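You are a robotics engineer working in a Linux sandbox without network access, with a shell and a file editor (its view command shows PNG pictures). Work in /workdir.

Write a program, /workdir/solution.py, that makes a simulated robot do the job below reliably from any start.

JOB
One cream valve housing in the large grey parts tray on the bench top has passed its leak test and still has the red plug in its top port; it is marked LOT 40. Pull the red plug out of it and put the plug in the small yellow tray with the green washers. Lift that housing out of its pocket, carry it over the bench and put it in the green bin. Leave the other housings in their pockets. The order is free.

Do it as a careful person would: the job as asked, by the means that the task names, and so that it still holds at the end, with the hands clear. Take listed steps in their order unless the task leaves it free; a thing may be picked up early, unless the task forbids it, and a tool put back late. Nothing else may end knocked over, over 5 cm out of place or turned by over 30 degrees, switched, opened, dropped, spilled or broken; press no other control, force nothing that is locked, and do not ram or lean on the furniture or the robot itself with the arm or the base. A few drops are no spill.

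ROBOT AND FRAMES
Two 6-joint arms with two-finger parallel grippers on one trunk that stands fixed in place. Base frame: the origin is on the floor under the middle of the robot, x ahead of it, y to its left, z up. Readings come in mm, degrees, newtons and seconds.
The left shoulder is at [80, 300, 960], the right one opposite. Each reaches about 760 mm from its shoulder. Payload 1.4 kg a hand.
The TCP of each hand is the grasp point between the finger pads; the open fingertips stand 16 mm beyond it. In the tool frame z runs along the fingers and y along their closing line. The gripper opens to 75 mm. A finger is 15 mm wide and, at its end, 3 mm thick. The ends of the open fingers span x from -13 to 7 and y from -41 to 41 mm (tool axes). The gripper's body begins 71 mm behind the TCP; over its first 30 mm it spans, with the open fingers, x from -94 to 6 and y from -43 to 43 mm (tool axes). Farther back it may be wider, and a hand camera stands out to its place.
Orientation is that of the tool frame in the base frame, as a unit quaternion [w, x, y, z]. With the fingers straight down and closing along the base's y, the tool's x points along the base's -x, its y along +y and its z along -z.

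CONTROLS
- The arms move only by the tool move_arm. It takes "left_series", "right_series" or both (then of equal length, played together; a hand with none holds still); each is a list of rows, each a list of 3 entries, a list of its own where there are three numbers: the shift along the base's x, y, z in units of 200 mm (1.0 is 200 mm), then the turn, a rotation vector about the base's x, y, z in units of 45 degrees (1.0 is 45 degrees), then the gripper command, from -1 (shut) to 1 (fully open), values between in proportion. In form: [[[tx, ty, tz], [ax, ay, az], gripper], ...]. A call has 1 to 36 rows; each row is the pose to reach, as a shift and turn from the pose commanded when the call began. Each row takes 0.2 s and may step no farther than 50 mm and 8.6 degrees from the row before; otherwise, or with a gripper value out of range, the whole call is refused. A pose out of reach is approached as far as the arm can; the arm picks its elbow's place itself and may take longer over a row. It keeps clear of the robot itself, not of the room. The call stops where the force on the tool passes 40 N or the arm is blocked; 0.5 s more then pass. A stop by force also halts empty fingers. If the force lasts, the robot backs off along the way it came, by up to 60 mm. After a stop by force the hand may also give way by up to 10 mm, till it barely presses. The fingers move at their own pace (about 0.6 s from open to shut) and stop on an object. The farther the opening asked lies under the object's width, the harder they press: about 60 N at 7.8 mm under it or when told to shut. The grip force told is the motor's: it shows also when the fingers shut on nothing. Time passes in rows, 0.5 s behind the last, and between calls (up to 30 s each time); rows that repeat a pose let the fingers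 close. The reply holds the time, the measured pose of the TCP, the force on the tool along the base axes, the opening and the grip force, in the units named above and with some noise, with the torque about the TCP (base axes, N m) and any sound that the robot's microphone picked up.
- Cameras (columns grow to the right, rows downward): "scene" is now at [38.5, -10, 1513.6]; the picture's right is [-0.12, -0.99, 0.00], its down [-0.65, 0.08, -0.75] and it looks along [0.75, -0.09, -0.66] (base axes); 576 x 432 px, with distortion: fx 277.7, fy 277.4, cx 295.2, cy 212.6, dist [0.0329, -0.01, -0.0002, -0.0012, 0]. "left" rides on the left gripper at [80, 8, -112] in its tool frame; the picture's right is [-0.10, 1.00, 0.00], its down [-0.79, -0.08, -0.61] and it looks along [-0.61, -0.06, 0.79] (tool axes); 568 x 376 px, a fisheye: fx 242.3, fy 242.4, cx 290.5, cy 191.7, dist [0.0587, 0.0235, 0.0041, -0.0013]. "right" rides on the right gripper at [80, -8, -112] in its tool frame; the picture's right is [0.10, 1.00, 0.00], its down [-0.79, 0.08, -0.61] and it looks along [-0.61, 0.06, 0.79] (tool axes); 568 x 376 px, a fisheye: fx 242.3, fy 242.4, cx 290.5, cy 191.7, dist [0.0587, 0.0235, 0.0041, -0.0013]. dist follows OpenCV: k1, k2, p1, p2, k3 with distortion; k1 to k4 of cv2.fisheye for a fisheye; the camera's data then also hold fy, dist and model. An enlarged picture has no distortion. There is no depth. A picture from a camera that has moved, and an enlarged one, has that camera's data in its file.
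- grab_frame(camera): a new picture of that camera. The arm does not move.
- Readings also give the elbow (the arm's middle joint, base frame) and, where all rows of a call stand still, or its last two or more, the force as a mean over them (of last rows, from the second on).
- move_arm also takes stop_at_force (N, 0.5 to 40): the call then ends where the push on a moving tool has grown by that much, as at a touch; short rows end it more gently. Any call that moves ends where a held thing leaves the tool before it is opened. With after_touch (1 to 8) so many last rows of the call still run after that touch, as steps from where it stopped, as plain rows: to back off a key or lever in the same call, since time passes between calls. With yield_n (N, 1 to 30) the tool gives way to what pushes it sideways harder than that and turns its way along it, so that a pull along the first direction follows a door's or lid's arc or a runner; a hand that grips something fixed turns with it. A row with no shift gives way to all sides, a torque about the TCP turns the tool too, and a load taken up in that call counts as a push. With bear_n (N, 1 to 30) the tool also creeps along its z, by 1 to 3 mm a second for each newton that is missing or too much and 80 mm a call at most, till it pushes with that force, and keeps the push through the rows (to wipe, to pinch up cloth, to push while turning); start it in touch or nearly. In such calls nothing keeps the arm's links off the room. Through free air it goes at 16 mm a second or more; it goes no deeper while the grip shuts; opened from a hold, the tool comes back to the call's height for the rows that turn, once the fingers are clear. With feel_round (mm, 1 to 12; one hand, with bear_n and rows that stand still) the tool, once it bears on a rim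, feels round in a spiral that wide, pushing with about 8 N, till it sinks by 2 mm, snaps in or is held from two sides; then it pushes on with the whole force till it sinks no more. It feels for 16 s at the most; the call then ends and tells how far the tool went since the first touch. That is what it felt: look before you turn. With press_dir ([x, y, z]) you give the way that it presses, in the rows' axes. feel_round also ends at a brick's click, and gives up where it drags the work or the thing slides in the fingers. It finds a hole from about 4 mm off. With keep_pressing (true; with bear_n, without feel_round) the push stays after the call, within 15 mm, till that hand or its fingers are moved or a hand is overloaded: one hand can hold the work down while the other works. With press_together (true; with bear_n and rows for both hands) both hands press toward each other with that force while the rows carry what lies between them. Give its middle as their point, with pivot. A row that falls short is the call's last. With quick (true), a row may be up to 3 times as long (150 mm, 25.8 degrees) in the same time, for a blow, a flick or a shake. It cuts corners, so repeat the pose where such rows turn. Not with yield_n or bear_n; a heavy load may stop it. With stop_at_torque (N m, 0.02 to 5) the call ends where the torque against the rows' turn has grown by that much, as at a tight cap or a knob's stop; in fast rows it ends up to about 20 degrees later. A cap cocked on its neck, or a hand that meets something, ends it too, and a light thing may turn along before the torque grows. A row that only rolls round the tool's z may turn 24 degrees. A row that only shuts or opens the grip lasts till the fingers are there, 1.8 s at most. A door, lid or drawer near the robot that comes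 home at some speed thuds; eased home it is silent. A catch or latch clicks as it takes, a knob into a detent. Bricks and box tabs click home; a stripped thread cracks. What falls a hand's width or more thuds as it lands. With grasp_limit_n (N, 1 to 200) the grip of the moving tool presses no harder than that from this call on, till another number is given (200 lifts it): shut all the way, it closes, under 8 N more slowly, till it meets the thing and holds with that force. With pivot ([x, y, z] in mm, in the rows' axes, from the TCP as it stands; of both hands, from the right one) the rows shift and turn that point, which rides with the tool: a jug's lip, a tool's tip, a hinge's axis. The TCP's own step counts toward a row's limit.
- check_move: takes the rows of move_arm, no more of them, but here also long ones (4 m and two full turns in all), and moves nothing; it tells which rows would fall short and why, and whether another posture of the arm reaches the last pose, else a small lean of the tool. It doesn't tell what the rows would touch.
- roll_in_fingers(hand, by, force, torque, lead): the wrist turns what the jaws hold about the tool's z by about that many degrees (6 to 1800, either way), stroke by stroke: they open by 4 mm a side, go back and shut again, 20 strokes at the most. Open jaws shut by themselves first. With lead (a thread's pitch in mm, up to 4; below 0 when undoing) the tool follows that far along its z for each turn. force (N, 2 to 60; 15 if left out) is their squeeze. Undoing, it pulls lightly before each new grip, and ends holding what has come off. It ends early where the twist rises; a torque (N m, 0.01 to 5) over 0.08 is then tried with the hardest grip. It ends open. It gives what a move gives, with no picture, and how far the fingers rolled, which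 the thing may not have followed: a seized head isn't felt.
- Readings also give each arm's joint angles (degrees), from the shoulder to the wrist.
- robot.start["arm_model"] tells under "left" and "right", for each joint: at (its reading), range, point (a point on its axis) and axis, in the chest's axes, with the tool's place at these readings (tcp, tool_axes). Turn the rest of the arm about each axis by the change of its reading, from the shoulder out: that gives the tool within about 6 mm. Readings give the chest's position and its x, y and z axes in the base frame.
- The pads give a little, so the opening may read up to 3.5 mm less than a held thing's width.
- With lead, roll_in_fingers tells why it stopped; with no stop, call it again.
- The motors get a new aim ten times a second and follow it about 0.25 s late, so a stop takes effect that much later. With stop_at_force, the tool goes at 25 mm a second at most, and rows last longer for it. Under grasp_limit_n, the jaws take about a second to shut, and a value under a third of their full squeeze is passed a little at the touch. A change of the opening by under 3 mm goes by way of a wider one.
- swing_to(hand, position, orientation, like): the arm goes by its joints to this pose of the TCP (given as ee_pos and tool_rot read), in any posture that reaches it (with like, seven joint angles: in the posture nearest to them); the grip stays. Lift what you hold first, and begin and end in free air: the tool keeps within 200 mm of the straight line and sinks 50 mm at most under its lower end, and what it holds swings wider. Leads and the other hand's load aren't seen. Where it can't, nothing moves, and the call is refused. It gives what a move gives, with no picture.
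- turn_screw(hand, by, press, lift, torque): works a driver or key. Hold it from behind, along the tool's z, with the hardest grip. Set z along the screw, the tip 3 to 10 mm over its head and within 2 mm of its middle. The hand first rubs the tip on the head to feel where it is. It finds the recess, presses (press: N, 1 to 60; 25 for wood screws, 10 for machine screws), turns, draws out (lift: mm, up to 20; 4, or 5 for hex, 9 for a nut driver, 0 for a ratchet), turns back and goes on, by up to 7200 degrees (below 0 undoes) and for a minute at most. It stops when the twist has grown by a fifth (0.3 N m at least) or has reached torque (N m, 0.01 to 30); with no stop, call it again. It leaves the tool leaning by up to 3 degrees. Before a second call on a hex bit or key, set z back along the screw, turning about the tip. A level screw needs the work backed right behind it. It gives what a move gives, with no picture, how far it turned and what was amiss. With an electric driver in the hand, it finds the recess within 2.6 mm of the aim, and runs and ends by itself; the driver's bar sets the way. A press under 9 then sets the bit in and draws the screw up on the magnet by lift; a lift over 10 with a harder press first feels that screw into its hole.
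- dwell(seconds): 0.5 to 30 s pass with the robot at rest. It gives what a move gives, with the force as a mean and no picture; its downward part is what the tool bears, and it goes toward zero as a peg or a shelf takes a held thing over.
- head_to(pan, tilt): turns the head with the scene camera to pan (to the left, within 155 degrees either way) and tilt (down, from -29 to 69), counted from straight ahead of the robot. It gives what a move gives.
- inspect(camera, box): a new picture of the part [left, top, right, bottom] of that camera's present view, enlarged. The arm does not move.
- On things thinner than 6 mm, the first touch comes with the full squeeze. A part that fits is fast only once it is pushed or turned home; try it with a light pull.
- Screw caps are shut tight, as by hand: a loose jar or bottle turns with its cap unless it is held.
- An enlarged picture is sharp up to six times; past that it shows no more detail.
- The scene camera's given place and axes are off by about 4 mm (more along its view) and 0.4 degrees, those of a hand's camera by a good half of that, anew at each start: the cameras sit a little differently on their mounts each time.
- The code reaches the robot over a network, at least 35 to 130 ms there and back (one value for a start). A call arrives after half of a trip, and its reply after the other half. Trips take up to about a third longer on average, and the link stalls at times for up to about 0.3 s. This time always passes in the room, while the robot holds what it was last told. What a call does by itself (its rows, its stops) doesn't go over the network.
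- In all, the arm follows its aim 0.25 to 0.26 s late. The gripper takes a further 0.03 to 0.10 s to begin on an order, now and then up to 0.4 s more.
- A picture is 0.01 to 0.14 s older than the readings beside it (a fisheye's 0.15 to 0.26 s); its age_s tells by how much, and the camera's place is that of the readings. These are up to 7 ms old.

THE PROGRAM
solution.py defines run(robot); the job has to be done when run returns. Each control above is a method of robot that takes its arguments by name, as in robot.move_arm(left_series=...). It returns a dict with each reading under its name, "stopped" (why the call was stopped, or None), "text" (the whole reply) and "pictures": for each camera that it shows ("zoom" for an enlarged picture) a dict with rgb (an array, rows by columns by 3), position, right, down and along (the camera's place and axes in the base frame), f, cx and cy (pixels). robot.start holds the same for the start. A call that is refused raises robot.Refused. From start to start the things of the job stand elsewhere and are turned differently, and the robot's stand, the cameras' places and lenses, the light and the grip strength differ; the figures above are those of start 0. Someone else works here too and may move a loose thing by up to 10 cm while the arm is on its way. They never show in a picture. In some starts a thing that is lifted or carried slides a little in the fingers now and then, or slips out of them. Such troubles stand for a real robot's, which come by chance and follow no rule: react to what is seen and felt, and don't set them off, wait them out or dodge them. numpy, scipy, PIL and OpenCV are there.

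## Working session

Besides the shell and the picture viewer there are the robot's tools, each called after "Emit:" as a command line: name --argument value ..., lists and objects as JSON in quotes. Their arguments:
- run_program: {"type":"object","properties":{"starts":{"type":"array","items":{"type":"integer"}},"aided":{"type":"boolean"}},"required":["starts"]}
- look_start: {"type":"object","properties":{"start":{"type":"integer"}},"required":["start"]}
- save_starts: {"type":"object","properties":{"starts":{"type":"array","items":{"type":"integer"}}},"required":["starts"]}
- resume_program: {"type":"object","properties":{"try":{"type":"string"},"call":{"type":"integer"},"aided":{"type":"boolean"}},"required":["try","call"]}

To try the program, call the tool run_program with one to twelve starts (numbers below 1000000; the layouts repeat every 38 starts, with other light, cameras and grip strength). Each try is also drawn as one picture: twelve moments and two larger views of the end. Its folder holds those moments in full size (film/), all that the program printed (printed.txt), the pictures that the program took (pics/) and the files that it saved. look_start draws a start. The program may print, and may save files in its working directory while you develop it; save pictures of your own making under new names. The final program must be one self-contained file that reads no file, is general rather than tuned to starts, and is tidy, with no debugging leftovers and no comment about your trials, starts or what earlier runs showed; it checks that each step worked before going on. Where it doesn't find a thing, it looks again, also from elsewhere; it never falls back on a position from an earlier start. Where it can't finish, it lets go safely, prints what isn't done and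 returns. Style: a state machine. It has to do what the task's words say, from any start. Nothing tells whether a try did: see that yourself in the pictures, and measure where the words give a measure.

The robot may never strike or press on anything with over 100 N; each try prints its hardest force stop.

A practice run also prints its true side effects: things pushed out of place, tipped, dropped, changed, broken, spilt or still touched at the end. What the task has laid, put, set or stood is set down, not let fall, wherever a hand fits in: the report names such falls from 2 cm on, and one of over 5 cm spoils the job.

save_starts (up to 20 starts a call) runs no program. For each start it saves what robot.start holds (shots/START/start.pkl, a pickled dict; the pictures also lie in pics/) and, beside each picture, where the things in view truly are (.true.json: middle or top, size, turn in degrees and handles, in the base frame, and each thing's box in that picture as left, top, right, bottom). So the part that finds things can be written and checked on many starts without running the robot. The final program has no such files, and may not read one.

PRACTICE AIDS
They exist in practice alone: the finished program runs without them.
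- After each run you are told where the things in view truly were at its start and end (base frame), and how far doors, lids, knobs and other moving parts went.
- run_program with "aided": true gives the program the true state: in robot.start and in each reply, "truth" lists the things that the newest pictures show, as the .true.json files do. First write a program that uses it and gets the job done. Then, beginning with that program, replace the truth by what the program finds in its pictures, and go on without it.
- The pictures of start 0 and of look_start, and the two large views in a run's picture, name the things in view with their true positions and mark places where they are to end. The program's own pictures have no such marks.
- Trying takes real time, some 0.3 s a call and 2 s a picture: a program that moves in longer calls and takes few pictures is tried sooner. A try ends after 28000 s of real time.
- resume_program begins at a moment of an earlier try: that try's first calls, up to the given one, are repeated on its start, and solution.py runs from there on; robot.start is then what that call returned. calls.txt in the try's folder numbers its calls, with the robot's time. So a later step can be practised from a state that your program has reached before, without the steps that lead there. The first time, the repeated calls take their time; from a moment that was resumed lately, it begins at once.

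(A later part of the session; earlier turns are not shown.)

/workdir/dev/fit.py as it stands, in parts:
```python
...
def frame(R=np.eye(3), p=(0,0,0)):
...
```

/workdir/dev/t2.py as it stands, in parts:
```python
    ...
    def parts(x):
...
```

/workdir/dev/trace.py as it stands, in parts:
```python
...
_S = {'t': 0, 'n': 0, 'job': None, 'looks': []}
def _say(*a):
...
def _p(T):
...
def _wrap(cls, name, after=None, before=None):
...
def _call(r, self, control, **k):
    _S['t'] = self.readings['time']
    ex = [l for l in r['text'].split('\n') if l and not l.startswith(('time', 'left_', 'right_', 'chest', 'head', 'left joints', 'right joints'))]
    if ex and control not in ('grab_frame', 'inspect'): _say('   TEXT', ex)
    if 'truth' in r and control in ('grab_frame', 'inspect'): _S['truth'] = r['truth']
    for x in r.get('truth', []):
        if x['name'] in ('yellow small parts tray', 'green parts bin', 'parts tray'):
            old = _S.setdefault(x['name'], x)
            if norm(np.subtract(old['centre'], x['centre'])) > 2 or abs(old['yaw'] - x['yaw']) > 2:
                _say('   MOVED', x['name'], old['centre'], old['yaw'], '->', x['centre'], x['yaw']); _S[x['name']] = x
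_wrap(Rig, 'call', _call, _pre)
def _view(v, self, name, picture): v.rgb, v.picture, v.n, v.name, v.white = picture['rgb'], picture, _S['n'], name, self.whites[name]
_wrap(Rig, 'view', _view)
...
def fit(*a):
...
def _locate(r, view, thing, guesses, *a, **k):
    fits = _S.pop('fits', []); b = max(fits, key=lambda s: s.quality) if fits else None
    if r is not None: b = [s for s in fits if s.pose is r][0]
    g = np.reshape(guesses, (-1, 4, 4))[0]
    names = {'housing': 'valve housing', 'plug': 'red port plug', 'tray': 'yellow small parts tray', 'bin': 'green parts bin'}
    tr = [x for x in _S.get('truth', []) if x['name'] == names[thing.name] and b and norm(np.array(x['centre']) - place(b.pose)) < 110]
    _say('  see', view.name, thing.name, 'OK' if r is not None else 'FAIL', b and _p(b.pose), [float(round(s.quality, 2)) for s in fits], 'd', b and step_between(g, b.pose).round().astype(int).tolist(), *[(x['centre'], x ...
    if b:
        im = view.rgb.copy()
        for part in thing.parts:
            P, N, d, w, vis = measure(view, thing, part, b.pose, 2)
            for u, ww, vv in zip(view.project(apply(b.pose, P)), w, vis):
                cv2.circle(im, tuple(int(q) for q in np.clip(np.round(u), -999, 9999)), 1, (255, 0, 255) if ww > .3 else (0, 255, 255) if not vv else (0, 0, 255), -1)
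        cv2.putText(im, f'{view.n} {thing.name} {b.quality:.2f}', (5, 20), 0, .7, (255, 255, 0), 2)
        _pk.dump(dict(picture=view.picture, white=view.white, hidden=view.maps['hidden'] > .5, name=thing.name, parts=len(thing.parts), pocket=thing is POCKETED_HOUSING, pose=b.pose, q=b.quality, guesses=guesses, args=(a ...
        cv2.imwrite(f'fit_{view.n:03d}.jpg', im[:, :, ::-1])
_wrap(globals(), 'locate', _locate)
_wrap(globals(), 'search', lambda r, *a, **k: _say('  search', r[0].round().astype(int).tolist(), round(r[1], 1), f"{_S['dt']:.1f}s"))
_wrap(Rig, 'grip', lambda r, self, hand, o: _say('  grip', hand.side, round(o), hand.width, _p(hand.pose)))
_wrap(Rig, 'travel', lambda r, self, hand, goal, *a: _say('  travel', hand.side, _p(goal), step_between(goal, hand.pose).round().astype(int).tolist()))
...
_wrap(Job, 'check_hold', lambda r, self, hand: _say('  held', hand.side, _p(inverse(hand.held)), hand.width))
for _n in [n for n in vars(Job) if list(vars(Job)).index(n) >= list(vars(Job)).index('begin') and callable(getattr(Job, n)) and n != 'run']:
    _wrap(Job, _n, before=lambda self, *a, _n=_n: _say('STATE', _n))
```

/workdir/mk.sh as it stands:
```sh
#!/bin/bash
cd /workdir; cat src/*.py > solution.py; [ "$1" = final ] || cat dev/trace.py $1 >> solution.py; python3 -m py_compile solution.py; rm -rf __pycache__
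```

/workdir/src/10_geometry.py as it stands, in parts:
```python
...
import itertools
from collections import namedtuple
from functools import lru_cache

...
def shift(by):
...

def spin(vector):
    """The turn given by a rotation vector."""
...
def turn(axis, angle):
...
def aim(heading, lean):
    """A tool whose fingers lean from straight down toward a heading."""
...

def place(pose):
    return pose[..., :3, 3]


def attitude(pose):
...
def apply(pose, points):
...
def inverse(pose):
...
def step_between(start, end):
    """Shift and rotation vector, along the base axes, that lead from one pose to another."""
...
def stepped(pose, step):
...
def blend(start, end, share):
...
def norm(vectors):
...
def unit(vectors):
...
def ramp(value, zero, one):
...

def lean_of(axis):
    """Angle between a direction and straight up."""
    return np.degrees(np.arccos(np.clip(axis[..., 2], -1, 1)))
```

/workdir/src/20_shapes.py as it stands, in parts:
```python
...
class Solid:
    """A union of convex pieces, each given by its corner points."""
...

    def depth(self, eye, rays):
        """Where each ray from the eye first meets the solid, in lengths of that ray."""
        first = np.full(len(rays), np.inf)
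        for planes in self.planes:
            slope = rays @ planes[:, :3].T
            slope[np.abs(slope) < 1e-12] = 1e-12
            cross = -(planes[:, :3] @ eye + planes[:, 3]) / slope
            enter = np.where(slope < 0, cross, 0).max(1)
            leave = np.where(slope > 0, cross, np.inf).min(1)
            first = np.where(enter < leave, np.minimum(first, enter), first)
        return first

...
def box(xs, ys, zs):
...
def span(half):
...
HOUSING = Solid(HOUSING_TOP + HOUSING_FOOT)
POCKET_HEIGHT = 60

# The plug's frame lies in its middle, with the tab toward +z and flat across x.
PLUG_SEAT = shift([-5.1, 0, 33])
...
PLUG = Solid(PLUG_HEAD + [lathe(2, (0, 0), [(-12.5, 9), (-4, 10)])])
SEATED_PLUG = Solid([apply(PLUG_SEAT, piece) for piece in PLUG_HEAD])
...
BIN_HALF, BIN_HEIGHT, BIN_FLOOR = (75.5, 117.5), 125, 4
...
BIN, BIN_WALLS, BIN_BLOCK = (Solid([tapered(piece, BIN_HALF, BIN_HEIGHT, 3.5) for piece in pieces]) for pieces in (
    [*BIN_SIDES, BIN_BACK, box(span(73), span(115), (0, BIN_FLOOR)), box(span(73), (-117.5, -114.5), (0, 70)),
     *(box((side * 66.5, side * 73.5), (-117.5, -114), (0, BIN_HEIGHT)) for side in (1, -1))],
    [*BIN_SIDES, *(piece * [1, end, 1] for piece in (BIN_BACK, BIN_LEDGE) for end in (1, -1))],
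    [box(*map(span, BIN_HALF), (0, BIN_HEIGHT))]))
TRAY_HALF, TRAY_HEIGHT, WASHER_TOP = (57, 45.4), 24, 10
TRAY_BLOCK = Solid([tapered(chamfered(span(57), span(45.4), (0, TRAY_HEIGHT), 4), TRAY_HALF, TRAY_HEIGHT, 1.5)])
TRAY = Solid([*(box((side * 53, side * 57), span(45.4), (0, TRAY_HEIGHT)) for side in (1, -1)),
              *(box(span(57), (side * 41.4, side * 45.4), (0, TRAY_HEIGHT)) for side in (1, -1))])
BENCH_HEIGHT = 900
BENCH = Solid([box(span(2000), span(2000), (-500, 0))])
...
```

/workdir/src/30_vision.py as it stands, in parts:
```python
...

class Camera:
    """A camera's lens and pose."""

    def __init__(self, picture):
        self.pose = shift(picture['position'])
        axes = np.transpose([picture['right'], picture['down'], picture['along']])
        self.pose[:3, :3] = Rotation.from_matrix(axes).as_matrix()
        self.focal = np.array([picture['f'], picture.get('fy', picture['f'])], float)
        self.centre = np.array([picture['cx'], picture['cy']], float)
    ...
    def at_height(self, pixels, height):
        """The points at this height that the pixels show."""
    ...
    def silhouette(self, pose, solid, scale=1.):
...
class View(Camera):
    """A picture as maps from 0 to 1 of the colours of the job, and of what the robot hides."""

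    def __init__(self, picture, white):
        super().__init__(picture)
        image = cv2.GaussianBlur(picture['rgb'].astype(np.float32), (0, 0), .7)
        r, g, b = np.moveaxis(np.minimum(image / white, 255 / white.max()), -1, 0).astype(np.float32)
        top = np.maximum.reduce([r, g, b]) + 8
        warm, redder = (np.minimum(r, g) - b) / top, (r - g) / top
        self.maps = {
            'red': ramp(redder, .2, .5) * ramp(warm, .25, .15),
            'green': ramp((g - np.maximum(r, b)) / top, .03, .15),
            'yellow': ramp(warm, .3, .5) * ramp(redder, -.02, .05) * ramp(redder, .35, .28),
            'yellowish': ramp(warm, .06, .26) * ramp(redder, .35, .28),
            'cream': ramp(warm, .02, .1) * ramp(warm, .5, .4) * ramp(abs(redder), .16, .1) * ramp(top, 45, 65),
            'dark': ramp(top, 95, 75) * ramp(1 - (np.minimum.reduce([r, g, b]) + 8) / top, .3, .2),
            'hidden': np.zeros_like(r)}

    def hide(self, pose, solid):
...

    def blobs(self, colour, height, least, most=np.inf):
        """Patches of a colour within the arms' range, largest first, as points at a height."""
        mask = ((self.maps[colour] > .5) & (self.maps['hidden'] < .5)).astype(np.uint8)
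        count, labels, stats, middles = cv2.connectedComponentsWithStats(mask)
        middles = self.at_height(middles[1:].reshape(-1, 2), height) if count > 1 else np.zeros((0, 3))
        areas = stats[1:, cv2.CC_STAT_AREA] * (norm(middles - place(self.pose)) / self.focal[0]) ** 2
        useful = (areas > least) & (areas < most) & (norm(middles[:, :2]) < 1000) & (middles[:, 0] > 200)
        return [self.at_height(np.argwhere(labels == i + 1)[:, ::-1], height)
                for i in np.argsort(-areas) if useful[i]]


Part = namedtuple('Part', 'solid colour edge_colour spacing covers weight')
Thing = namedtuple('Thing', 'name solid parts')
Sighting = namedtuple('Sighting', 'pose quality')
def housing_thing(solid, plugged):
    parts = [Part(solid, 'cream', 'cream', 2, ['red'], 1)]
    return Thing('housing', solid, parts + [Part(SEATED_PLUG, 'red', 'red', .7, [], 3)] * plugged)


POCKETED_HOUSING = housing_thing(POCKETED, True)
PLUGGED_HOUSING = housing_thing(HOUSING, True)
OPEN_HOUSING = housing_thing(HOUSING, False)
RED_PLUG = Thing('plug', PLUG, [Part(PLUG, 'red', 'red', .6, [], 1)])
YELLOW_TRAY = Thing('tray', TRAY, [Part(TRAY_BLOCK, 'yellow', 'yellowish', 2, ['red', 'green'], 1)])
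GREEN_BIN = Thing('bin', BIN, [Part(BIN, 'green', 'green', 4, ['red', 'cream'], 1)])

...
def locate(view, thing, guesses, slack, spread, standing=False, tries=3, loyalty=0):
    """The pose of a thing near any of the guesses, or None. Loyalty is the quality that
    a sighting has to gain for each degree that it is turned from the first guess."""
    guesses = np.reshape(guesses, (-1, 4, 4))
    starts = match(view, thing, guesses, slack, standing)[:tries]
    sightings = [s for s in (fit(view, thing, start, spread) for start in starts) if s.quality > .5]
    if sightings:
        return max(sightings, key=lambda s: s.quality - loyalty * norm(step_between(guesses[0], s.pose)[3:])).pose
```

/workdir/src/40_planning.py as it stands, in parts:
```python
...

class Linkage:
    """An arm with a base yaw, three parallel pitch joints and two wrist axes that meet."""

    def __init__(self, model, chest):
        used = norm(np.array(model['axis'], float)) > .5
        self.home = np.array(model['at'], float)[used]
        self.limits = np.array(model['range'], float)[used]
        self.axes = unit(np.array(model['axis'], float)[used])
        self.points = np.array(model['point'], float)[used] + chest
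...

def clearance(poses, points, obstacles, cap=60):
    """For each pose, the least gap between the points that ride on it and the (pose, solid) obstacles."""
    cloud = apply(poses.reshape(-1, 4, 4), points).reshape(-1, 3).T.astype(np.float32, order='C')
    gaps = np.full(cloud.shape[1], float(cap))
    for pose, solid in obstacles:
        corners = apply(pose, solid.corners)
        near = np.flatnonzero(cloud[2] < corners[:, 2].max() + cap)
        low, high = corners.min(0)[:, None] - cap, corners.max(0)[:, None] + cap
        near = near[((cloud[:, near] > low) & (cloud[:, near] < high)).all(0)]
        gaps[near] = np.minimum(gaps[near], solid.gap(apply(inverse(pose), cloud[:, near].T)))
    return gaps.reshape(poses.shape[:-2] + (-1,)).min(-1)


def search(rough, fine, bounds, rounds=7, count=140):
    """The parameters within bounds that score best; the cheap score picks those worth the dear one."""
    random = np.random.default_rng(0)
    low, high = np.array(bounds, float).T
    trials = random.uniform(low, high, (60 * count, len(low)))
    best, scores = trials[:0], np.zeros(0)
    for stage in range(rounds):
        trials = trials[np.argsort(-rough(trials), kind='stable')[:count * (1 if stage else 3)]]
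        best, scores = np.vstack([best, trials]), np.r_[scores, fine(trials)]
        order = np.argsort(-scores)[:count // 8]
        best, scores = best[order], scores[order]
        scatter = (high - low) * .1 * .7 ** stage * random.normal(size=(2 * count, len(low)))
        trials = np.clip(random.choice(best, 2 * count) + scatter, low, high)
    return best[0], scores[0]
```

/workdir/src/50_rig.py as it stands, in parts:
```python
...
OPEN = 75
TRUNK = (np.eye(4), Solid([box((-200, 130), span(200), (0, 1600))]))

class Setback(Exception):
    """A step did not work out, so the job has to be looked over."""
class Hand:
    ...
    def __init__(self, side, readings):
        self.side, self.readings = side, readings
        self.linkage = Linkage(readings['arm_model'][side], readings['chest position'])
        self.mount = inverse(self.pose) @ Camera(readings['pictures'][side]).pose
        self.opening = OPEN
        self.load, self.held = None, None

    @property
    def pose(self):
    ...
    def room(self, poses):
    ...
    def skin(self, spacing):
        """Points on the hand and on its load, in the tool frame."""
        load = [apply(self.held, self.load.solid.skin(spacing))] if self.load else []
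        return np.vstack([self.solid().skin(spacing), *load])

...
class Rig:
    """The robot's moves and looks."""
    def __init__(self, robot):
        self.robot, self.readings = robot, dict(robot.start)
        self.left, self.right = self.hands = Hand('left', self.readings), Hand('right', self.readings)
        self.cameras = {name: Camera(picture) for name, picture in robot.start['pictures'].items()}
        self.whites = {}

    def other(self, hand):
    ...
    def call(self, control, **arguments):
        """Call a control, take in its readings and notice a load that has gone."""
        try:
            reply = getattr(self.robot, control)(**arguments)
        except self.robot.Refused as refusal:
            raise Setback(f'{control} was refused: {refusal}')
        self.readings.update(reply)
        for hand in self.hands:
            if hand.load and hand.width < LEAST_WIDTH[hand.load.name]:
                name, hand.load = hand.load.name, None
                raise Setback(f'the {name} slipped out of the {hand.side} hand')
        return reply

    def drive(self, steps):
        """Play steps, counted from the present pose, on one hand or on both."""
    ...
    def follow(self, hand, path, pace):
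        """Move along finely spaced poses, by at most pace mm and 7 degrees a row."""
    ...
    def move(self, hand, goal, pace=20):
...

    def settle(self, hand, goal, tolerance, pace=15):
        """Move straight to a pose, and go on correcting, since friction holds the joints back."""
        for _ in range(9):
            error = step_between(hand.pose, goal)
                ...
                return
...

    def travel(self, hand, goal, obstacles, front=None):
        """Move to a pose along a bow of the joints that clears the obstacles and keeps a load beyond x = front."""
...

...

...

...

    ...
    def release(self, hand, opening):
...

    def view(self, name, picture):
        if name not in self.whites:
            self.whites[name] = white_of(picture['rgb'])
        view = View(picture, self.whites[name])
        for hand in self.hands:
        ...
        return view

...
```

```bash
cd /workdir && cp -r src dev/src_v1
python3 - <<'E'
p='/workdir/src/10_geometry.py'; s=open(p).read()
s=s.replace("from collections import namedtuple\n","from collections import Counter, namedtuple\nfrom contextlib import suppress\n")
s=s.replace('''def place(pose):''','''def back(distance):
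    """A tool this far back along its fingers."""
    return shift(np.multiply.outer(distance, -Z))


def place(pose):''')
s=s.replace('''def lean_of(axis):
    """Angle between a direction and straight up."""
    return np.degrees(np.arccos(np.clip(axis[..., 2], -1, 1)))
''','''def tilt_of(pose):
    return np.degrees(np.arccos(np.clip(pose[..., 2, 2], -1, 1)))
''')
open(p,'w').write(s)

p='/workdir/src/20_shapes.py'; s=open(p).read()
s=s.replace('''    def depth(self, eye, rays):''','''    def bottom(self, poses):
        return apply(poses, self.corners)[..., 2].min(-1)

    def depth(self, eye, rays):''')
s=s.replace('''POCKET_HEIGHT = 60
''','''POCKET_HEIGHT, PARTS_TRAY_HEIGHT = 60, 22
''')
open(p,'w').write(s)

p='/workdir/src/30_vision.py'; s=open(p).read()
s=s.replace('''    def __init__(self, picture, white):
        super().__init__(picture)
''','''    def __init__(self, name, picture, white):
        super().__init__(picture)
        self.name = name
''')
a=s.index('    def blobs('); b=s.index('Part = namedtuple')
s=s[:a]+'''    def mask(self, colour):
        return ((self.maps[colour] > .5) & (self.maps['hidden'] < .5)).astype(np.uint8)

    def area(self, pixel_count, point):
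        """The area that so many pixels cover at the distance of a point."""
        return pixel_count * (norm(point - place(self.pose)) / self.focal[0]) ** 2

    def blobs(self, colour, height, least, most=np.inf, reach=760):
        """Patches of a colour within reach of a shoulder, largest first, as points at a height."""
        count, labels, stats, middles = cv2.connectedComponentsWithStats(self.mask(colour))
        if count < 2:
            return []
        middles = self.at_height(middles[1:], height)
        areas = self.area(stats[1:, cv2.CC_STAT_AREA], middles)
        near = norm(abs(middles[:, :2]) - SHOULDER) < reach
        useful = (areas > least) & (areas < most) & near & (middles[:, 0] > 200)
        return [self.at_height(np.argwhere(labels == i + 1)[:, ::-1], height)
                for i in np.argsort(-areas) if useful[i]]

    def shows_inside(self, pose, block, colour, least):
        """Whether a patch of a colour lies in the mouth of a container and does not jut out of it."""
        rim = block.corners[block.corners[:, 2] == block.corners[:, 2].max()]
        mouth = self.silhouette(pose, Solid([np.vstack([rim, rim - Z]) * [.94, .94, 1]]))
        whole = self.silhouette(pose, Solid([block.corners + 12 * unit(block.corners)]))
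        count, labels = cv2.connectedComponents(self.mask(colour))
        sizes, inside, within = (np.bincount(labels[part > 0], minlength=count)[1:] for part in (labels, mouth, whole))
        return bool(((self.area(inside, place(pose)) > least) & (within > .9 * sizes)).any())


'''+s[b:]
s=s.replace("Thing = namedtuple('Thing', 'name solid parts')","Thing = namedtuple('Thing', 'name solid parts least_quality')")
s=s.replace("[], 3)] * plugged)","[], 3)] * plugged, .5)")
s=s.replace(".6, [], 1)])",".6, [], 1)], .55)")
s=s.replace("2, ['red', 'green'], 1)])","2, ['red', 'green'], 1)], .72)")
s=s.replace("4, ['red', 'cream'], 1)])","4, ['red', 'cream'], 1)], .75)")
s=s.replace("if s.quality > .5]","if s.quality > thing.least_quality]")
s=s.replace("""    sightings = [s for s in (fit(view, thing, start, spread) for start in starts) if s.quality > thing.least_quality]
""","""    sightings = [fit(view, thing, start, spread) for start in starts]
    sightings = [s for s in sightings if s.quality > thing.least_quality]
""")
s=s.replace('''class Camera:''','''SHOULDER = (80, 300)


class Camera:''')
open(p,'w').write(s)

p='/workdir/src/40_planning.py'; s=open(p).read()
s=s.replace("    random = np.random.default_rng(0)\n","")
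s=s.replace("random.uniform","RANDOM.uniform").replace("random.normal","RANDOM.normal").replace("random.choice","RANDOM.choice")
s=s.replace('''class Linkage:''','''RANDOM = np.random.default_rng(0)


class Linkage:''')
s=s.replace('''def clearance(poses''','''def across(hand, poses):
    """The level axis about which a hand at these poses leans farther away from its shoulder."""
    return np.cross(unit((place(poses) - hand.linkage.points[0]) * (X + Y)), Z)


def clearance(poses''')
s+='''

Grasp = namedtuple('Grasp', 'pose opening widths')
TUBE = Grasp(shift([-51, 0, 17]) @ aim(0, 65), 75, (30, 48))
STEEP_TUBE = Grasp(shift([-56, 0, 20]) @ aim(0, 30), 70, (30, 48))
TOWER = Grasp(shift([59, 0, 33]) @ aim(180, 30), 64, (22, 50))
TABS = [Grasp(PLUG_SEAT @ turn(Z, side) @ shift([0, 2, -.5]) @ aim(90, lean) @ shift([-7, 0, -16]), 20, (1.5, 6))
        for lean in (50, 25) for side in (0, 180)]

# Where a thing that lies anyhow can be held: across the site's y, up to slide away along its x.
Site = namedtuple('Site', 'pose opening widths slide round')
SITES = {
    'housing': [Site(shift([-57, 0, 18]), 64, (30, 48), 7, True),
                Site(shift([60, 0, 3]) @ turn(Y, 90), 64, (22, 50), 28, False),
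                *(Site(shift([-50, side, -28]) @ turn(X, 90), 38, (12, 32), 12, False) for side in span(17))],
    'plug': [Site(shift([0, 0, -3.5]) @ turn(Y, 90), 50, (15, 33), 0, True),
             Site(turn(X, 90), 50, (15, 33), 0, False)]}

Plan = namedtuple('Plan', 'quality hand grasp stations')


def rate_approach(hand, opening, paths, obstacles):
    """How well a hand reaches and clears paths that run from afar to a grasp and then up."""
    solid = hand.solid(opening)
    tips, body = solid.skin(5), solid.skin(26)
    tips, body = tips[tips[:, 2] > -25], body[body[:, 2] < -25]
    entry = np.array([paths[1], blend(paths[1], paths[2], .6), paths[2]])
    return np.min([hand.room(paths).min(0) / 3, clearance(entry, tips, obstacles, 9).min(0),
                   clearance(paths[:3], body, obstacles, 20).min(0) / 2], axis=0)


def plan_site(hand, site, pose, obstacles):
    """The best way for a hand onto one site of a thing; its stations are in the thing's frame."""
    def grasps(x, askew):
        slide, roll, yaw, pitch, flip, shallow = x[:, :6].T
        return site.pose @ shift(np.outer(slide, X)) @ turn(X, roll * (site.round or askew)) \\
            @ turn(Z, yaw * askew) @ turn(Y, pitch) @ turn(Z, 180 * flip.round()) @ back(shallow)

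    def paths(x):
        grasp = pose @ grasps(x, True)
        far = stepped(grasp @ back(45), np.c_[np.zeros((len(x), 3)), across(hand, grasp) * x[:, 6:]]) @ back(60)
        return np.array([far, grasp @ back(45), grasp, shift(Z * 45) @ grasp])

    def cost(x):
        return (abs(x[:, 1]) * (not site.round) + abs(x[:, 2])) / 10 + x[:, 5] / 5 + x[:, 6] / 30

    def rough(x):
        path = paths(x)
        return np.minimum(hand.room(path).min(0) / 3, 9) - cost(x) / 2 - 20 * ramp(tilt_of(path[2]), 115, 85)

    bounds = [span(site.slide), span(180 if site.round else 30), span(30), span(180), (0, 1), (0, 12), (0, 35)]
    best, quality = search(rough, lambda x: rate_approach(hand, site.opening, paths(x), obstacles) - cost(x),
                           bounds, count=100)
    grasp = Grasp(grasps(best[None], False)[0], site.opening, site.widths)
    return Plan(quality, hand, grasp, inverse(pose) @ paths(best[None])[:3, 0])


def plan_holding(holder, region, obstacles, cost, strains=(np.eye(4),), helper=None, stations=()):
    """A pose in a region for a held thing, within reach also when strained and clear all round,
    where a helping hand reaches its stations as well. Returns the pose and its quality."""
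    grip = inverse(holder.held)
    skin = apply(grip, holder.skin(26))

    def poses(x):
        return shift(x[:, :3]) @ attitude(aim(x[:, 3], x[:, 4]) @ turn(Z, x[:, 5]) @ holder.held)

    def rough(x, gaps=()):
        pose = poses(x)
        rooms = [holder.room(pose @ strain @ grip) for strain in strains] + [helper.room(pose @ s) for s in stations]
        return np.minimum(np.min([*rooms, *gaps], axis=0), 50) - cost(pose)

    def fine(x):
        pose = poses(x)
        return rough(x, [clearance(pose, skin, obstacles), clearance(pose @ strains[-1], skin, obstacles) + 20,
                         *(clearance(pose @ s, helper.solid(40).skin(26), obstacles) for s in stations[:2])])

    best, quality = search(rough, fine, [*region, span(110), (10, 120), span(120)], rounds=9, count=120)
    return poses(best[None])[0], quality


def plan_descent(hand, container, target, obstacles):
    """Hand poses, in the container's frame, from above it down to where the load touches its floor.
    Returns them and their quality."""
    grip, load = inverse(hand.held), hand.load.solid
    obstacles = [(target, container.walls), *obstacles]
    skin, bare = hand.skin(16), hand.solid().skin(26)

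    def paths(x, shares):
        lie = turn(Z, x[:, 2]) @ turn(Y, x[:, 3]) @ turn(X, x[:, 4] + x[:, 8])
        low = target @ shift(np.c_[x[:, :2], container.floor - load.bottom(lie)]) @ lie @ grip
        rise = np.c_[x[:, 5:7], np.full(len(x), container.entry), across(hand, low) * x[:, 7:8]]
        return stepped(low, np.multiply.outer(shares, rise))

    def cost(x):
        top = paths(x, 1.)
        sight = apply(inverse(top @ hand.mount), apply(target, Z * container.height))
        aside = np.maximum(np.degrees(np.arctan2(abs(sight[:, :2]), sight[:, 2:])) - (40, 24), 0)
        return abs(x[:, 3:5]).sum(1) / 16 + norm(x[:, :2]) / 25 + norm(x[:, 5:8]) / 80 + aside.sum(1) / 4 \\
            + 4 * (x[:, 8] != 0) + norm(step_between(hand.pose, top)[:, 3:]) / 60

    def rough(x):
        return np.minimum(hand.room(paths(x, [1, 0])).min(0), 30) - cost(x)

    def fine(x):
        poses = paths(x, [1, .75, .5, .25, 0])
        gaps = np.minimum(clearance(poses, skin, obstacles, 30), clearance(poses, bare, [(target, BENCH)], 30))
        return np.minimum(hand.room(poses), gaps).min(0) - cost(x)

    plans = []
    for side in (0, 90, -90, 180):
        if tilt_of(turn(X, side) @ grip) > 100 - container.tilt and not any(quality > 8 for _, quality in plans):
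            plans += [search(rough, fine, [*map(span, container.leeway), headings, *[span(container.tilt)] * 2,
                                           span(100), span(100), (-10, 40), (side, side)], rounds=9, count=100)
                      for headings in container.headings]
    if not plans:
        return None, -np.inf
    best, quality = max(plans, key=lambda plan: plan[1])
    return inverse(target) @ paths(best[None], [1, .65, .3, 0])[:, 0], quality
'''
open(p,'w').write(s)

p='/workdir/src/50_rig.py'; s=open(p).read()
s=s.replace("TRUNK = (","LEAST_WIDTH = {'housing': 10, 'plug': 1.2}\nTRUNK = (")
s=s.replace('''        self.opening = OPEN
        self.load, self.held = None, None
''','''        self.opening = OPEN
        self.load, self.held, self.ajar = None, None, OPEN  # the thing, its pose in the tool, the opening that frees it
        self.trail = []  # the poses that lead back out of a tight place, nearest last
''')
s=s.replace("return np.vstack([self.solid().skin(spacing), *load])","return np.vstack([self.solid(max(self.width, self.opening)).skin(spacing), *load])")
s=s.replace("        self.whites = {}\n","        self.whites, self.gaze = {}, None\n")
s=s.replace('''                name, hand.load = hand.load.name, None
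''','''                name, hand.load = hand.load.name, None
                hand.trail = hand.trail or [shift(Z * 30) @ hand.pose @ back(60)]
''')
a=s.index('    def settle('); b=s.index('    def travel(')
s=s[:a]+'''    def nudge(self, hand, by):
        self.move(hand, shift(by) @ hand.pose, pace=10)

    def settle(self, hand, goal, tolerance, pace=15):
        """Move straight to a pose, and go on correcting, since friction holds the joints back.
        Corrections that bring no way strain the arm against something, so they are taken back."""
        strain = np.zeros(3)
        for _ in range(9):
            error = step_between(hand.pose, goal)
            if norm(error[:3]) < tolerance and norm(error[3:]) < max(tolerance, 1.5):
                return
            if norm(strain) > 45:
                break
            self.move(hand, goal, pace)
            strain += place(goal) - place(hand.pose)
        missing = norm(place(goal) - place(hand.pose))
        if norm(strain) > 25:
            self.nudge(hand, -strain + 15 * unit(strain))
        if missing > tolerance + 6:
            raise Setback(f'the {hand.side} hand is held back')

    def lower(self, hand, depth):
        """Go down in small steps, by depth or till the hand stops following; then take the strain off."""
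        heights = [place(hand.pose)[2]]
        while heights[0] - heights[-1] < depth - 2:
            self.nudge(hand, -Z * 5)
            heights.append(place(hand.pose)[2])
            if len(heights) > 4 and heights[-5] - heights[-1] < 5:
                return self.nudge(hand, Z * 15)

    def withdraw(self, hand):
        while hand.trail:
            self.follow(hand, np.array([hand.pose, hand.trail.pop()]), 20)

'''+s[b:]
s=s.replace('''    def view(self, name, picture):''','''    def turn_head(self, gaze):
        if gaze != self.gaze:
            self.call('head_to', pan=gaze[0], tilt=gaze[1])
            self.gaze = gaze

    def view(self, name, picture):''')
s=s.replace("view = View(picture, self.whites[name])","view = View(name, picture, self.whites[name])")
open(p,'w').write(s)
E
cat > src/60_job.py <<'E'


# ------------------------------------------------------------------ the job

# A container is seen at a height and with a least area, and what belongs in it by its colour and area.
# The load goes in from entry above the floor, within leeway of the middle, with these headings and this
# much tilt, and may feel for the floor this far below where it is expected.
Container = namedtuple('Container', 'thing block walls height area content colour content_area '
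                                    'floor entry leeway headings tilt feel')
TRAY_GOAL = Container(YELLOW_TRAY, TRAY_BLOCK, TRAY, 12, 1200, 'plug', 'red', 120,
                      WASHER_TOP - 2, 80, (14, 8), [span(180)], 80, 0)
BIN_GOAL = Container(GREEN_BIN, BIN_BLOCK, BIN_WALLS, 60, 8000, 'housing', 'cream', 500,
                     BIN_FLOOR, 175, (30, 35), [(-135, -45), (45, 135)], 30, 12)

PARKED = {'left': shift([290, 490, 1130]) @ aim(15, 50), 'right': shift([290, -490, 1130]) @ aim(-15, 50)}
LOOKOUTS = {'left': shift([370, 160, 1120]) @ aim(-15, 35), 'right': shift([370, -200, 1120]) @ aim(10, 35)}
GAZES = [(0, 48), (25, 45), (-25, 45), (0, 62), (0, 34)]
HEADINGS = turn(Z, np.arange(0, 360, 15))
LIES = np.concatenate([turn(X, np.arange(0, 360, 45)), turn(Y, np.array([45, 90, 135, -45, -90, -135]))])
LEVEL = (20, 20, 2, .4, .4, 10)
MOVED = 48
TRIES_PER_STATE, TRIES_IN_ALL = 5, 14


class Bench:
    """Where things lie, and the looks that find them."""

    def __init__(self, rig):
        self.rig = rig
        self.poses, self.neighbours, self.parts_tray, self.pocket = {}, [], [], None

    @property
    def front(self):
        """A thing that is carried beyond this x is well over the bench."""
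        return place(self.pocket)[0] - 80

    def obstacles(self, *without):
        solids = {'bin': BIN_BLOCK, 'tray': TRAY_BLOCK, 'housing': HOUSING, 'plug': PLUG}
        things = [(pose, solids[name]) for name, pose in self.poses.items() if name not in without]
        return [(shift(Z * BENCH_HEIGHT), BENCH), *self.parts_tray, *self.neighbours, *things]

    def ground(self, point):
        """The height of what lies under a point."""
        point = np.r_[point[:2], BENCH_HEIGHT + 1]
        on_tray = clearance(shift(point), np.zeros((1, 3)), self.parts_tray) < 0
        return BENCH_HEIGHT + PARTS_TRAY_HEIGHT * on_tray

    def zoom(self, view, thing, guesses):
        return self.rig.zoom(view.name, apply(guesses, thing.solid.corners).reshape(-1, 3), 10)

    def spot_container(self, view, container):
        thing = container.thing
        for blob in view.blobs(thing.parts[0].colour, BENCH_HEIGHT + container.height, container.area)[:3]:
            guesses = shift(blob.mean(0) - Z * container.height) @ HEADINGS
            pose = locate(self.zoom(view, thing, guesses), thing, guesses, 60, LEVEL, standing=True, tries=4)
            if pose is not None:
                self.poses[thing.name] = pose
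                return True

    def spot_pocketed(self, view):
        height = BENCH_HEIGHT + POCKET_HEIGHT + PLUG_SEAT[2, 3]
        for blob in sorted(view.blobs('red', height, 120, 1500), key=lambda blob: norm(blob.mean(0)))[:4]:
            guesses = shift(blob.mean(0)) @ HEADINGS @ inverse(PLUG_SEAT)
            close = self.zoom(view, POCKETED_HOUSING, guesses)
            pose = locate(close, POCKETED_HOUSING, guesses, 20, LEVEL, standing=True)
            if pose is not None:
                self.poses['housing'] = self.pocket = pose
                self.map_neighbours(view)
                return True

    def map_neighbours(self, view):
        """Take the other cream things in line with the pocket, and the tray under them all, as obstacles."""
        self.neighbours, row = [], [0]
        for blob in view.blobs('cream', place(self.pocket)[2], 1500):
            blob = apply(inverse(self.pocket), blob)
            if abs(blob[:, 0].mean()) < 80 and abs(blob[:, 1].mean()) > 60 and blob[:, 1].mean() > -100:
                sides = np.percentile(blob[:, 1], [3, 97])
                self.neighbours.append((self.pocket, Solid([box(span(76), sides, span(POCKET_HEIGHT - 8))])))
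                row += list(sides)
        heights = np.array([0, PARTS_TRAY_HEIGHT]) - POCKET_HEIGHT
        self.parts_tray = [(self.pocket, Solid([box((-116, 214), (min(row) - 78, max(row) + 78), heights)]))]

    def spot_stowed(self, view, container):
        pose = self.poses[container.thing.name]
        close = self.zoom(view, container.thing, pose)
        return close.shows_inside(pose, container.block, container.colour, container.content_area)

    def spot_loose(self, view, thing):
        """Find a thing that has fallen, however it lies."""
        size = norm(np.ptp(thing.solid.corners, axis=0))
        for neighbour in self.neighbours:
            view.hide(*neighbour)
        for blob in view.blobs(thing.parts[0].colour, BENCH_HEIGHT + size / 4, size ** 2 / 25, size ** 2, 690)[:3]:
            rests = shift(np.outer(-thing.solid.bottom(LIES), Z)) @ LIES
            below = shift(np.r_[blob.mean(0)[:2], self.ground(blob.mean(0))])
            guesses = (below @ HEADINGS[:, None] @ rests).reshape(-1, 4, 4)
            close = self.zoom(view, thing, guesses)
            for neighbour in self.neighbours:
                close.hide(*neighbour)
            pose = locate(close, thing, guesses, size / 4, (10, 10, 10, 10, 10, 10), tries=12)
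            if pose is not None:
                ray = place(pose) - place(close.pose)
                self.poses[thing.name] = shift(ray / ray[2] * (self.ground(place(pose)) - thing.solid.bottom(pose))) @ pose
                return True


class Job:
    """The state machine: each state does one step, checks it and names the next."""

    def __init__(self, robot):
        self.rig = Rig(robot)
        self.bench = Bench(self.rig)
        self.left, self.right = self.rig.hands
        self.plugged, self.lifted, self.awkward, self.stowed = True, False, False, set()
        self.setbacks = Counter()

    @property
    def housing(self):
        return PLUGGED_HOUSING if self.plugged else OPEN_HOUSING

    def holder(self, name):
        return next((hand for hand in self.rig.hands if hand.load and hand.load.name == name), None)

    # ---- looking

    def scan(self, spot):
        """Look over the bench, from one angle after another and then by the free hands, till spot succeeds."""
        for hand in self.rig.hands:
            self.stand_by(hand)
        for gaze in GAZES:
            self.rig.turn_head(gaze)
            if spot(self.rig.look('scene')):
                return True
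        for hand in self.rig.hands:
            if not hand.load:
                self.travel(hand, LOOKOUTS[hand.side])
                self.rig.call('dwell', seconds=.5)
                if spot(self.rig.look(hand.side)):
                    return True
                self.stand_by(hand)
        return False

    def track_down(self, thing, container):
        """Find out whether a thing that no hand holds is in its container, or else where it lies."""
        def spot(view):
            if self.bench.spot_stowed(view, container):
                self.stowed.add(thing.name)
            elif self.bench.spot_loose(view, thing):
                self.stowed.discard(thing.name)
            else:
                return False
            return True

        self.bench.poses.pop(thing.name, None)
        self.scan(spot)

    def sight(self, hand, thing, guesses, slack, spread, loyalty=0):
        """Where a hand's camera sees a thing, in the frame of that arm's readings."""
        guesses = np.reshape(guesses, (-1, 4, 4))
        for more in (1, 2.2):
            view = self.rig.zoom(hand.side, apply(guesses, thing.solid.corners).reshape(-1, 3), more * slack * .7)
            pose = locate(view, thing, guesses, more * slack, spread, tries=len(guesses), loyalty=loyalty)
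            if pose is not None and norm(place(pose) - place(guesses[0])) > MOVED:
                raise Setback(f'the {thing.name} is no longer where it was')
            if pose is not None:
                return pose
        raise Setback(f'the {hand.side} camera does not find the {thing.name}')

    def check_hold(self, hand):
        """Measure how the load sits in the fingers, in case it has slid."""
        swings = turn(Y, np.array([0, -10, 10, -20, 20, -32, 32]))
        try:
            pose = self.sight(hand, hand.load, hand.pose @ swings @ hand.held, 12, (4, 4, 4, 1, 1, 1), .006)
        except Setback:
            if not hand.load:
                raise
            twists = spin(25 * np.array(list(itertools.product((0, -1, 1), repeat=3))))
            pose = self.sight(hand, hand.load, hand.pose @ twists @ hand.held, 20, (6, 6, 6, 8, 8, 8), .003)
        hand.held = inverse(hand.pose) @ pose

    # ---- moving

    def travel(self, hand, goal):
        self.rig.travel(hand, goal, self.bench.obstacles(), hand.load and self.bench.front)

    def stand_by(self, hand):
        """Take a hand out of the way and out of the view; a load stays low over the bench."""
        if not hand.load:
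            if norm(place(hand.pose) - place(PARKED[hand.side])) > 40:
                self.travel(hand, PARKED[hand.side])
            return
        y = place(self.bench.pocket)[1] + 65 if hand is self.left else place(self.bench.poses['bin'])[1] - 220
        if norm(apply(hand.pose, place(hand.held))[:2] - (self.bench.front + 55, y)) > 55:
            region = [self.bench.front + np.array([35, 75]), (y - 15, y + 15), BENCH_HEIGHT + np.array([70, 280])]
            pose, _ = plan_holding(hand, region, self.bench.obstacles(),
                                   lambda pose: place(pose)[:, 2] / 40 + tilt_of(pose) / 15)
            self.travel(hand, pose @ inverse(hand.held))

    def steer(self, hand, thing, pose, station, first):
        """Bring a hand to a station near a thing, by its camera. Returns the thing's pose."""
        for _ in range(3):
            self.rig.settle(hand, pose @ station, 8 if first else 3)
            seen = self.sight(hand, thing, pose, 45 if first else 15, (15, 15, 15, 6, 4, 6))
            error, pose = norm(place(seen @ station) - place(pose @ station)), seen
            if error < (18 if first else 7):
                break
        return pose

    def approach(self, plan, thing, pose):
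        plan.hand.opening = plan.grasp.opening
        self.travel(plan.hand, pose @ plan.stations[0])
        return self.steer(plan.hand, thing, pose, plan.stations[0], True)

    def seize(self, plan, thing, pose):
        """Go on from the first station to the last, and shut the fingers there. Returns the thing's pose."""
        _, hand, grasp, stations = plan
        for behind, station in zip(stations, stations[1:-1]):
            hand.trail.append(pose @ behind)
            pose = self.steer(hand, thing, pose, station, False)
        hand.trail.append(pose @ stations[-2])
        self.rig.settle(hand, pose @ stations[-1], 1.2, pace=10)
        self.rig.grip(hand, 0)
        if not grasp.widths[0] < hand.width < grasp.widths[1]:
            self.rig.grip(hand, grasp.opening)
            raise Setback(f'the {hand.side} hand missed its hold on the {thing.name}')
        hand.held, hand.ajar, hand.trail = inverse(grasp.pose), grasp.opening, []
        return pose

    def plan_pick(self, thing, favourite):
        pose = self.bench.poses[thing.name]
        obstacles = self.bench.obstacles()
        if thing.name == 'housing' and not self.setbacks['pick_housing'] > 1:
            stations = TUBE.pose @ back([110, 45, 0])
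            path = np.concatenate([pose @ stations, [shift(Z * 45) @ pose @ TUBE.pose]])
            quality = rate_approach(self.left, TUBE.opening, path, obstacles)
            if quality > 3 or not self.lifted:
                return Plan(quality, self.left, TUBE, stations)
        plans = [plan_site(hand, site, pose, obstacles) for hand in self.rig.hands for site in SITES[thing.name]]
        best = max(plans, key=lambda plan: plan.quality + 2 * (plan.hand is favourite and plan.quality > 2))
        if best.quality < -3:
            raise Setback(f'no hand can get at the {thing.name}')
        return best

    def pick(self, thing, look, favourite):
        """Take up a thing that looks like this where it lies."""
        if thing.name not in self.bench.poses:
            raise Setback(f'the {thing.name} is nowhere to be seen')
        plan = self.plan_pick(thing, favourite)
        hand = plan.hand
        self.seize(plan, look, self.approach(plan, look, self.bench.poses[thing.name]))
        hand.load, self.lifted = thing, True
        del self.bench.poses[thing.name]
        lifts = shift(np.outer(np.arange(80, 30, -5), Z)) @ hand.pose
        self.rig.move(hand, lifts[np.argmax(np.minimum(hand.room(lifts), 5))], pace=12)
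        self.check_hold(hand)

    def meet(self, holder, options, strain, after):
        """Bring the held housing to where the other hand can take one of the (grasp, stations) options.
        The holder must also reach the strained pose, and the helper the pose after the grasp."""
        helper, front = self.rig.other(holder), self.bench.front
        region = [(front + 30, front + 130), (-60, 220), BENCH_HEIGHT + np.array([90, 280])]

        def cost(pose):
            over_tray = ramp(norm(place(pose)[:, :2] - place(self.bench.poses['tray'])[:2]), 160, 80)
            return (place(pose)[:, 2] - BENCH_HEIGHT) / 40 + tilt_of(pose) / 40 + 6 * over_tray

        self.stand_by(helper)
        self.check_hold(holder)
        best, meeting = Plan(0, None, None, None), None
        for grasp, stations in options:
            gap = clearance(stations, helper.solid(grasp.opening).skin(16), [(inverse(holder.held), holder.solid())])
            if gap.min() > 2 and best.quality < 20:
                pose, quality = plan_holding(holder, region, self.bench.obstacles(), cost, [np.eye(4), strain],
                                             helper, [stations[0], stations[-1], after @ stations[-1]])
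                if min(quality, 4 * gap.min()) > best.quality:
                    best, meeting = Plan(min(quality, 4 * gap.min()), helper, grasp, stations), pose
        if meeting is None:
            raise Setback('there is no place where the hands can meet')
        self.travel(holder, meeting @ inverse(holder.held))
        self.rig.settle(holder, meeting @ inverse(holder.held), 8)
        return best

    def way_in(self, hand, container, target):
        """The way down into a container; what stands round it is as far off the readings as it is."""
        name = container.thing.name
        offset = shift(place(target) - place(self.bench.poses[name]))
        others = [(offset @ pose, solid) for pose, solid in self.bench.obstacles(name) if solid is not BENCH]
        path, quality = plan_descent(hand, container, target, others)
        if quality < -8:
            self.awkward = hand.load.name == 'housing'
            raise Setback(f'the {hand.side} hand cannot get into the {name}')
        return path

    def set_down(self, hand, container):
        """Carry the load to a container, lower it by the hand's camera, let go and come back out."""
        thing = container.thing
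        target = self.bench.poses[thing.name]
        self.travel(hand, target @ self.way_in(hand, container, target)[0])
        self.check_hold(hand)
        target = self.sight(hand, thing, [target, target @ turn(Z, 180)], 60, (25, 25, 25, 5, 5, 10))
        path = self.way_in(hand, container, target)
        if norm(step_between(hand.pose, target @ path[0])[3:]) > 30:
            self.travel(hand, target @ path[0])
        for station in path[:-1]:
            self.rig.settle(hand, target @ station, 3)
            hand.trail.append(hand.pose)
            target = self.sight(hand, thing, target, 15, (8, 8, 8, 2, 2, 3))
        self.rig.settle(hand, target @ shift(Z * 8) @ path[-1], 2.5, pace=10)
        self.rig.lower(hand, 8 + container.feel)
        self.rig.release(hand, min(hand.width + 14, OPEN))
        self.rig.withdraw(hand)

    # ---- the states

    def begin(self):
        for hand in self.rig.hands:
            _, y, z = place(hand.pose)
            self.rig.move(hand, shift([260, y, max(z, BENCH_HEIGHT + 130)]) @ attitude(hand.pose), pace=40)
        return 'survey'

    def survey(self):
        """Find the containers, and whatever no hand holds."""
        for container in (TRAY_GOAL, BIN_GOAL):
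            name = container.thing.name
            if not self.scan(lambda view: self.bench.spot_container(view, container)) and name not in self.bench.poses:
                raise Setback(f'the {name} is nowhere to be seen')
        if not self.lifted:
            if not self.scan(self.bench.spot_pocketed):
                raise Setback('no housing with a red plug is to be seen')
        elif not self.holder('housing'):
            self.track_down(self.housing, BIN_GOAL)
        if not self.plugged and not self.holder('plug'):
            self.track_down(RED_PLUG, TRAY_GOAL)
        return 'decide'

    def decide(self):
        if self.holder('plug'):
            return 'stow_plug'
        if self.holder('housing') and self.plugged:
            return 'pull_plug'
        if self.holder('housing'):
            return 'stow_housing' if self.right.load and not self.awkward else 'hand_over'
        if 'housing' not in self.stowed:
            return 'pick_housing'
        return 'report' if 'plug' in self.stowed else 'pick_plug'

    def pick_housing(self):
        look = self.housing if self.lifted else POCKETED_HOUSING
        self.pick(self.housing, look, self.left if self.plugged else self.right)
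        self.awkward = False
        return 'decide'

    def pick_plug(self):
        self.pick(RED_PLUG, RED_PLUG, self.right)
        return 'decide'

    def pull_plug(self):
        holder = self.holder('housing')
        options = [(tab, shift(np.outer([20, 10, 6, 0], Z)) @ tab.pose @ back([75, 30, 12, 0])) for tab in TABS]
        plan = self.meet(holder, options, shift(-Z * 80), shift(Z * 80))
        puller = plan.hand
        pose = self.approach(plan, PLUGGED_HOUSING, holder.pose @ holder.held)
        port = self.rig.zoom(puller.side, apply(pose, SEATED_PLUG.corners), 20)
        if port.area(port.mask('red').sum(), place(pose)) < 40:
            self.plugged, holder.load = False, OPEN_HOUSING
            raise Setback('the plug has already left its port')
        pose = self.seize(plan, PLUGGED_HOUSING, pose)
        puller.trail = [pose @ plan.stations[0]]
        try:
            self.tug(holder, puller, pose[:3, 2])
        except Setback:
            with suppress(Setback):
                self.rig.grip(puller, plan.grasp.opening)
            raise
        self.plugged, holder.load = False, OPEN_HOUSING
        puller.load, puller.held, puller.trail = RED_PLUG, puller.held @ PLUG_SEAT, []
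        self.rig.move(puller, shift(25 * pose[:3, 2]) @ puller.pose @ back(50))
        self.check_hold(puller)
        return 'decide'

    def tug(self, holder, puller, axis):
        """Draw the hands apart along the port's axis till the plug is out."""
        goals = {holder: shift(-9 * axis) @ holder.pose, puller: shift(11 * axis) @ puller.pose}
        apart = (place(puller.pose) - place(holder.pose)) @ axis
        for _ in range(22):
            self.rig.drive({hand: np.outer([.5, 1], step_between(hand.pose, goals[hand])) for hand in goals})
            if puller.width < LEAST_WIDTH['plug']:
                raise Setback('the fingers slid off the plug')
            if (place(puller.pose) - place(holder.pose)) @ axis > apart + 18:
                return
        raise Setback('the plug does not come out')

    def stow_plug(self):
        hand = self.holder('plug')
        self.stand_by(self.rig.other(hand))
        self.set_down(hand, TRAY_GOAL)
        return 'survey'

    def hand_over(self):
        giver = self.holder('housing')
        grasps = [TOWER, STEEP_TUBE] if giver is self.left else [TUBE, TOWER]
        options = [(grasp, grasp.pose @ back([95, 45, 0])) for grasp in grasps]
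        plan = self.meet(giver, options, inverse(giver.held) @ back(70) @ giver.held, np.eye(4))
        self.seize(plan, OPEN_HOUSING, self.approach(plan, OPEN_HOUSING, giver.pose @ giver.held))
        plan.hand.load, giver.trail, self.awkward = OPEN_HOUSING, [giver.pose @ back(75)], False
        self.rig.release(giver, giver.ajar)
        self.rig.withdraw(giver)
        self.stand_by(giver)
        self.check_hold(plan.hand)
        return 'decide'

    def stow_housing(self):
        self.set_down(self.right, BIN_GOAL)
        return 'survey'

    def recover(self):
        for hand in self.rig.hands:
            self.rig.withdraw(hand)
        return 'survey'

    def give_up(self):
        """Put down whatever is held, and clear the hands."""
        for hand in self.rig.hands:
            with suppress(Setback):
                self.rig.withdraw(hand)
                self.stand_by(hand)
            with suppress(Setback):
                if hand.load:
                    hand.trail = [hand.pose]
                    self.rig.lower(hand, hand.load.solid.bottom(hand.pose @ hand.held) - BENCH_HEIGHT + 25)
                    self.rig.release(hand, hand.ajar)
                self.rig.withdraw(hand)
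                self.stand_by(hand)
        return 'report'

    def report(self):
        left_over = [text for text, pending in (
            ('the plug is still in the housing', self.plugged),
            ('the plug was not seen in the yellow tray', 'plug' not in self.stowed),
            ('the housing was not seen in the green bin', 'housing' not in self.stowed)) if pending]
        print('Not done: ' + '; '.join(left_over) if left_over else 'Done: plug in the tray, housing in the bin')

    def run(self):
        state = 'begin'
        while state:
            try:
                state = getattr(self, state)()
            except Setback as setback:
                print(f'{state}: {setback}')
                self.setbacks[state] += 1
                spent = self.setbacks[state] >= TRIES_PER_STATE or sum(self.setbacks.values()) >= TRIES_IN_ALL
                state = 'give_up' if spent else 'recover'


def run(robot):
    Job(robot).run()
E
python3 - <<'E'
p='/workdir/dev/trace.py'; s=open(p).read()
s=s.replace("picture['rgb'], picture, _S['n'], name, self.whites[name]","picture['rgb'], picture, _S['n'], name, self.whites[name]")
a=s.index("for _n in [n for n in vars(Job)")
s=s[:a]+'''for _n in 'begin survey pick_housing pick_plug pull_plug stow_plug hand_over stow_housing recover give_up report'.split():
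    _wrap(Job, _n, before=lambda self, *a, _n=_n: _say('STATE', _n))
_wrap(Rig, 'lower', lambda r, self, hand, d: _say('  lowered', round(_S['z'] - place(hand.pose)[2], 1), 'of', d), lambda self, hand, d: _S.update(z=place(hand.pose)[2]))
_wrap(Job, 'plan_pick', lambda r, *a: _say('  pick', r.hand.side, round(float(r.quality), 1), _p(r.stations[-1]), r.grasp.opening))
_wrap(Job, 'meet', lambda r, *a: _say('  meet', r.hand.side, round(float(r.quality), 1), _p(r.grasp.pose)))
_wrap(Bench, 'spot_stowed', lambda r, self, v, c: _say('  stowed?', c.content, r))
_wrap(Bench, 'spot_loose', lambda r, self, v, t: _say('  loose?', t.name, r and _p(self.poses[t.name])))
'''
s=s.replace("""_wrap(globals(), 'search', lambda r, *a, **k: _say('  search', r[0].round().astype(int).tolist(), round(r[1], 1), f"{_S['dt']:.1f}s"))
""","""_wrap(globals(), 'plan_descent', lambda r, h, c, t, o: _say('  descent', round(float(r[1]), 1), r[0] is not None and _p(r[0][-1] @ h.held)))
""")
s=s.replace("[float(round(s.quality, 2)) for s in fits]","[float(round(s.quality, 2)) for s in fits[:4]], b and float(round(b.quality, 2))")
s=s.replace("r['text'].split","r.get('text', '').split")
open(p,'w').write(s)
E
./mk.sh && echo built
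```

```text
built
```

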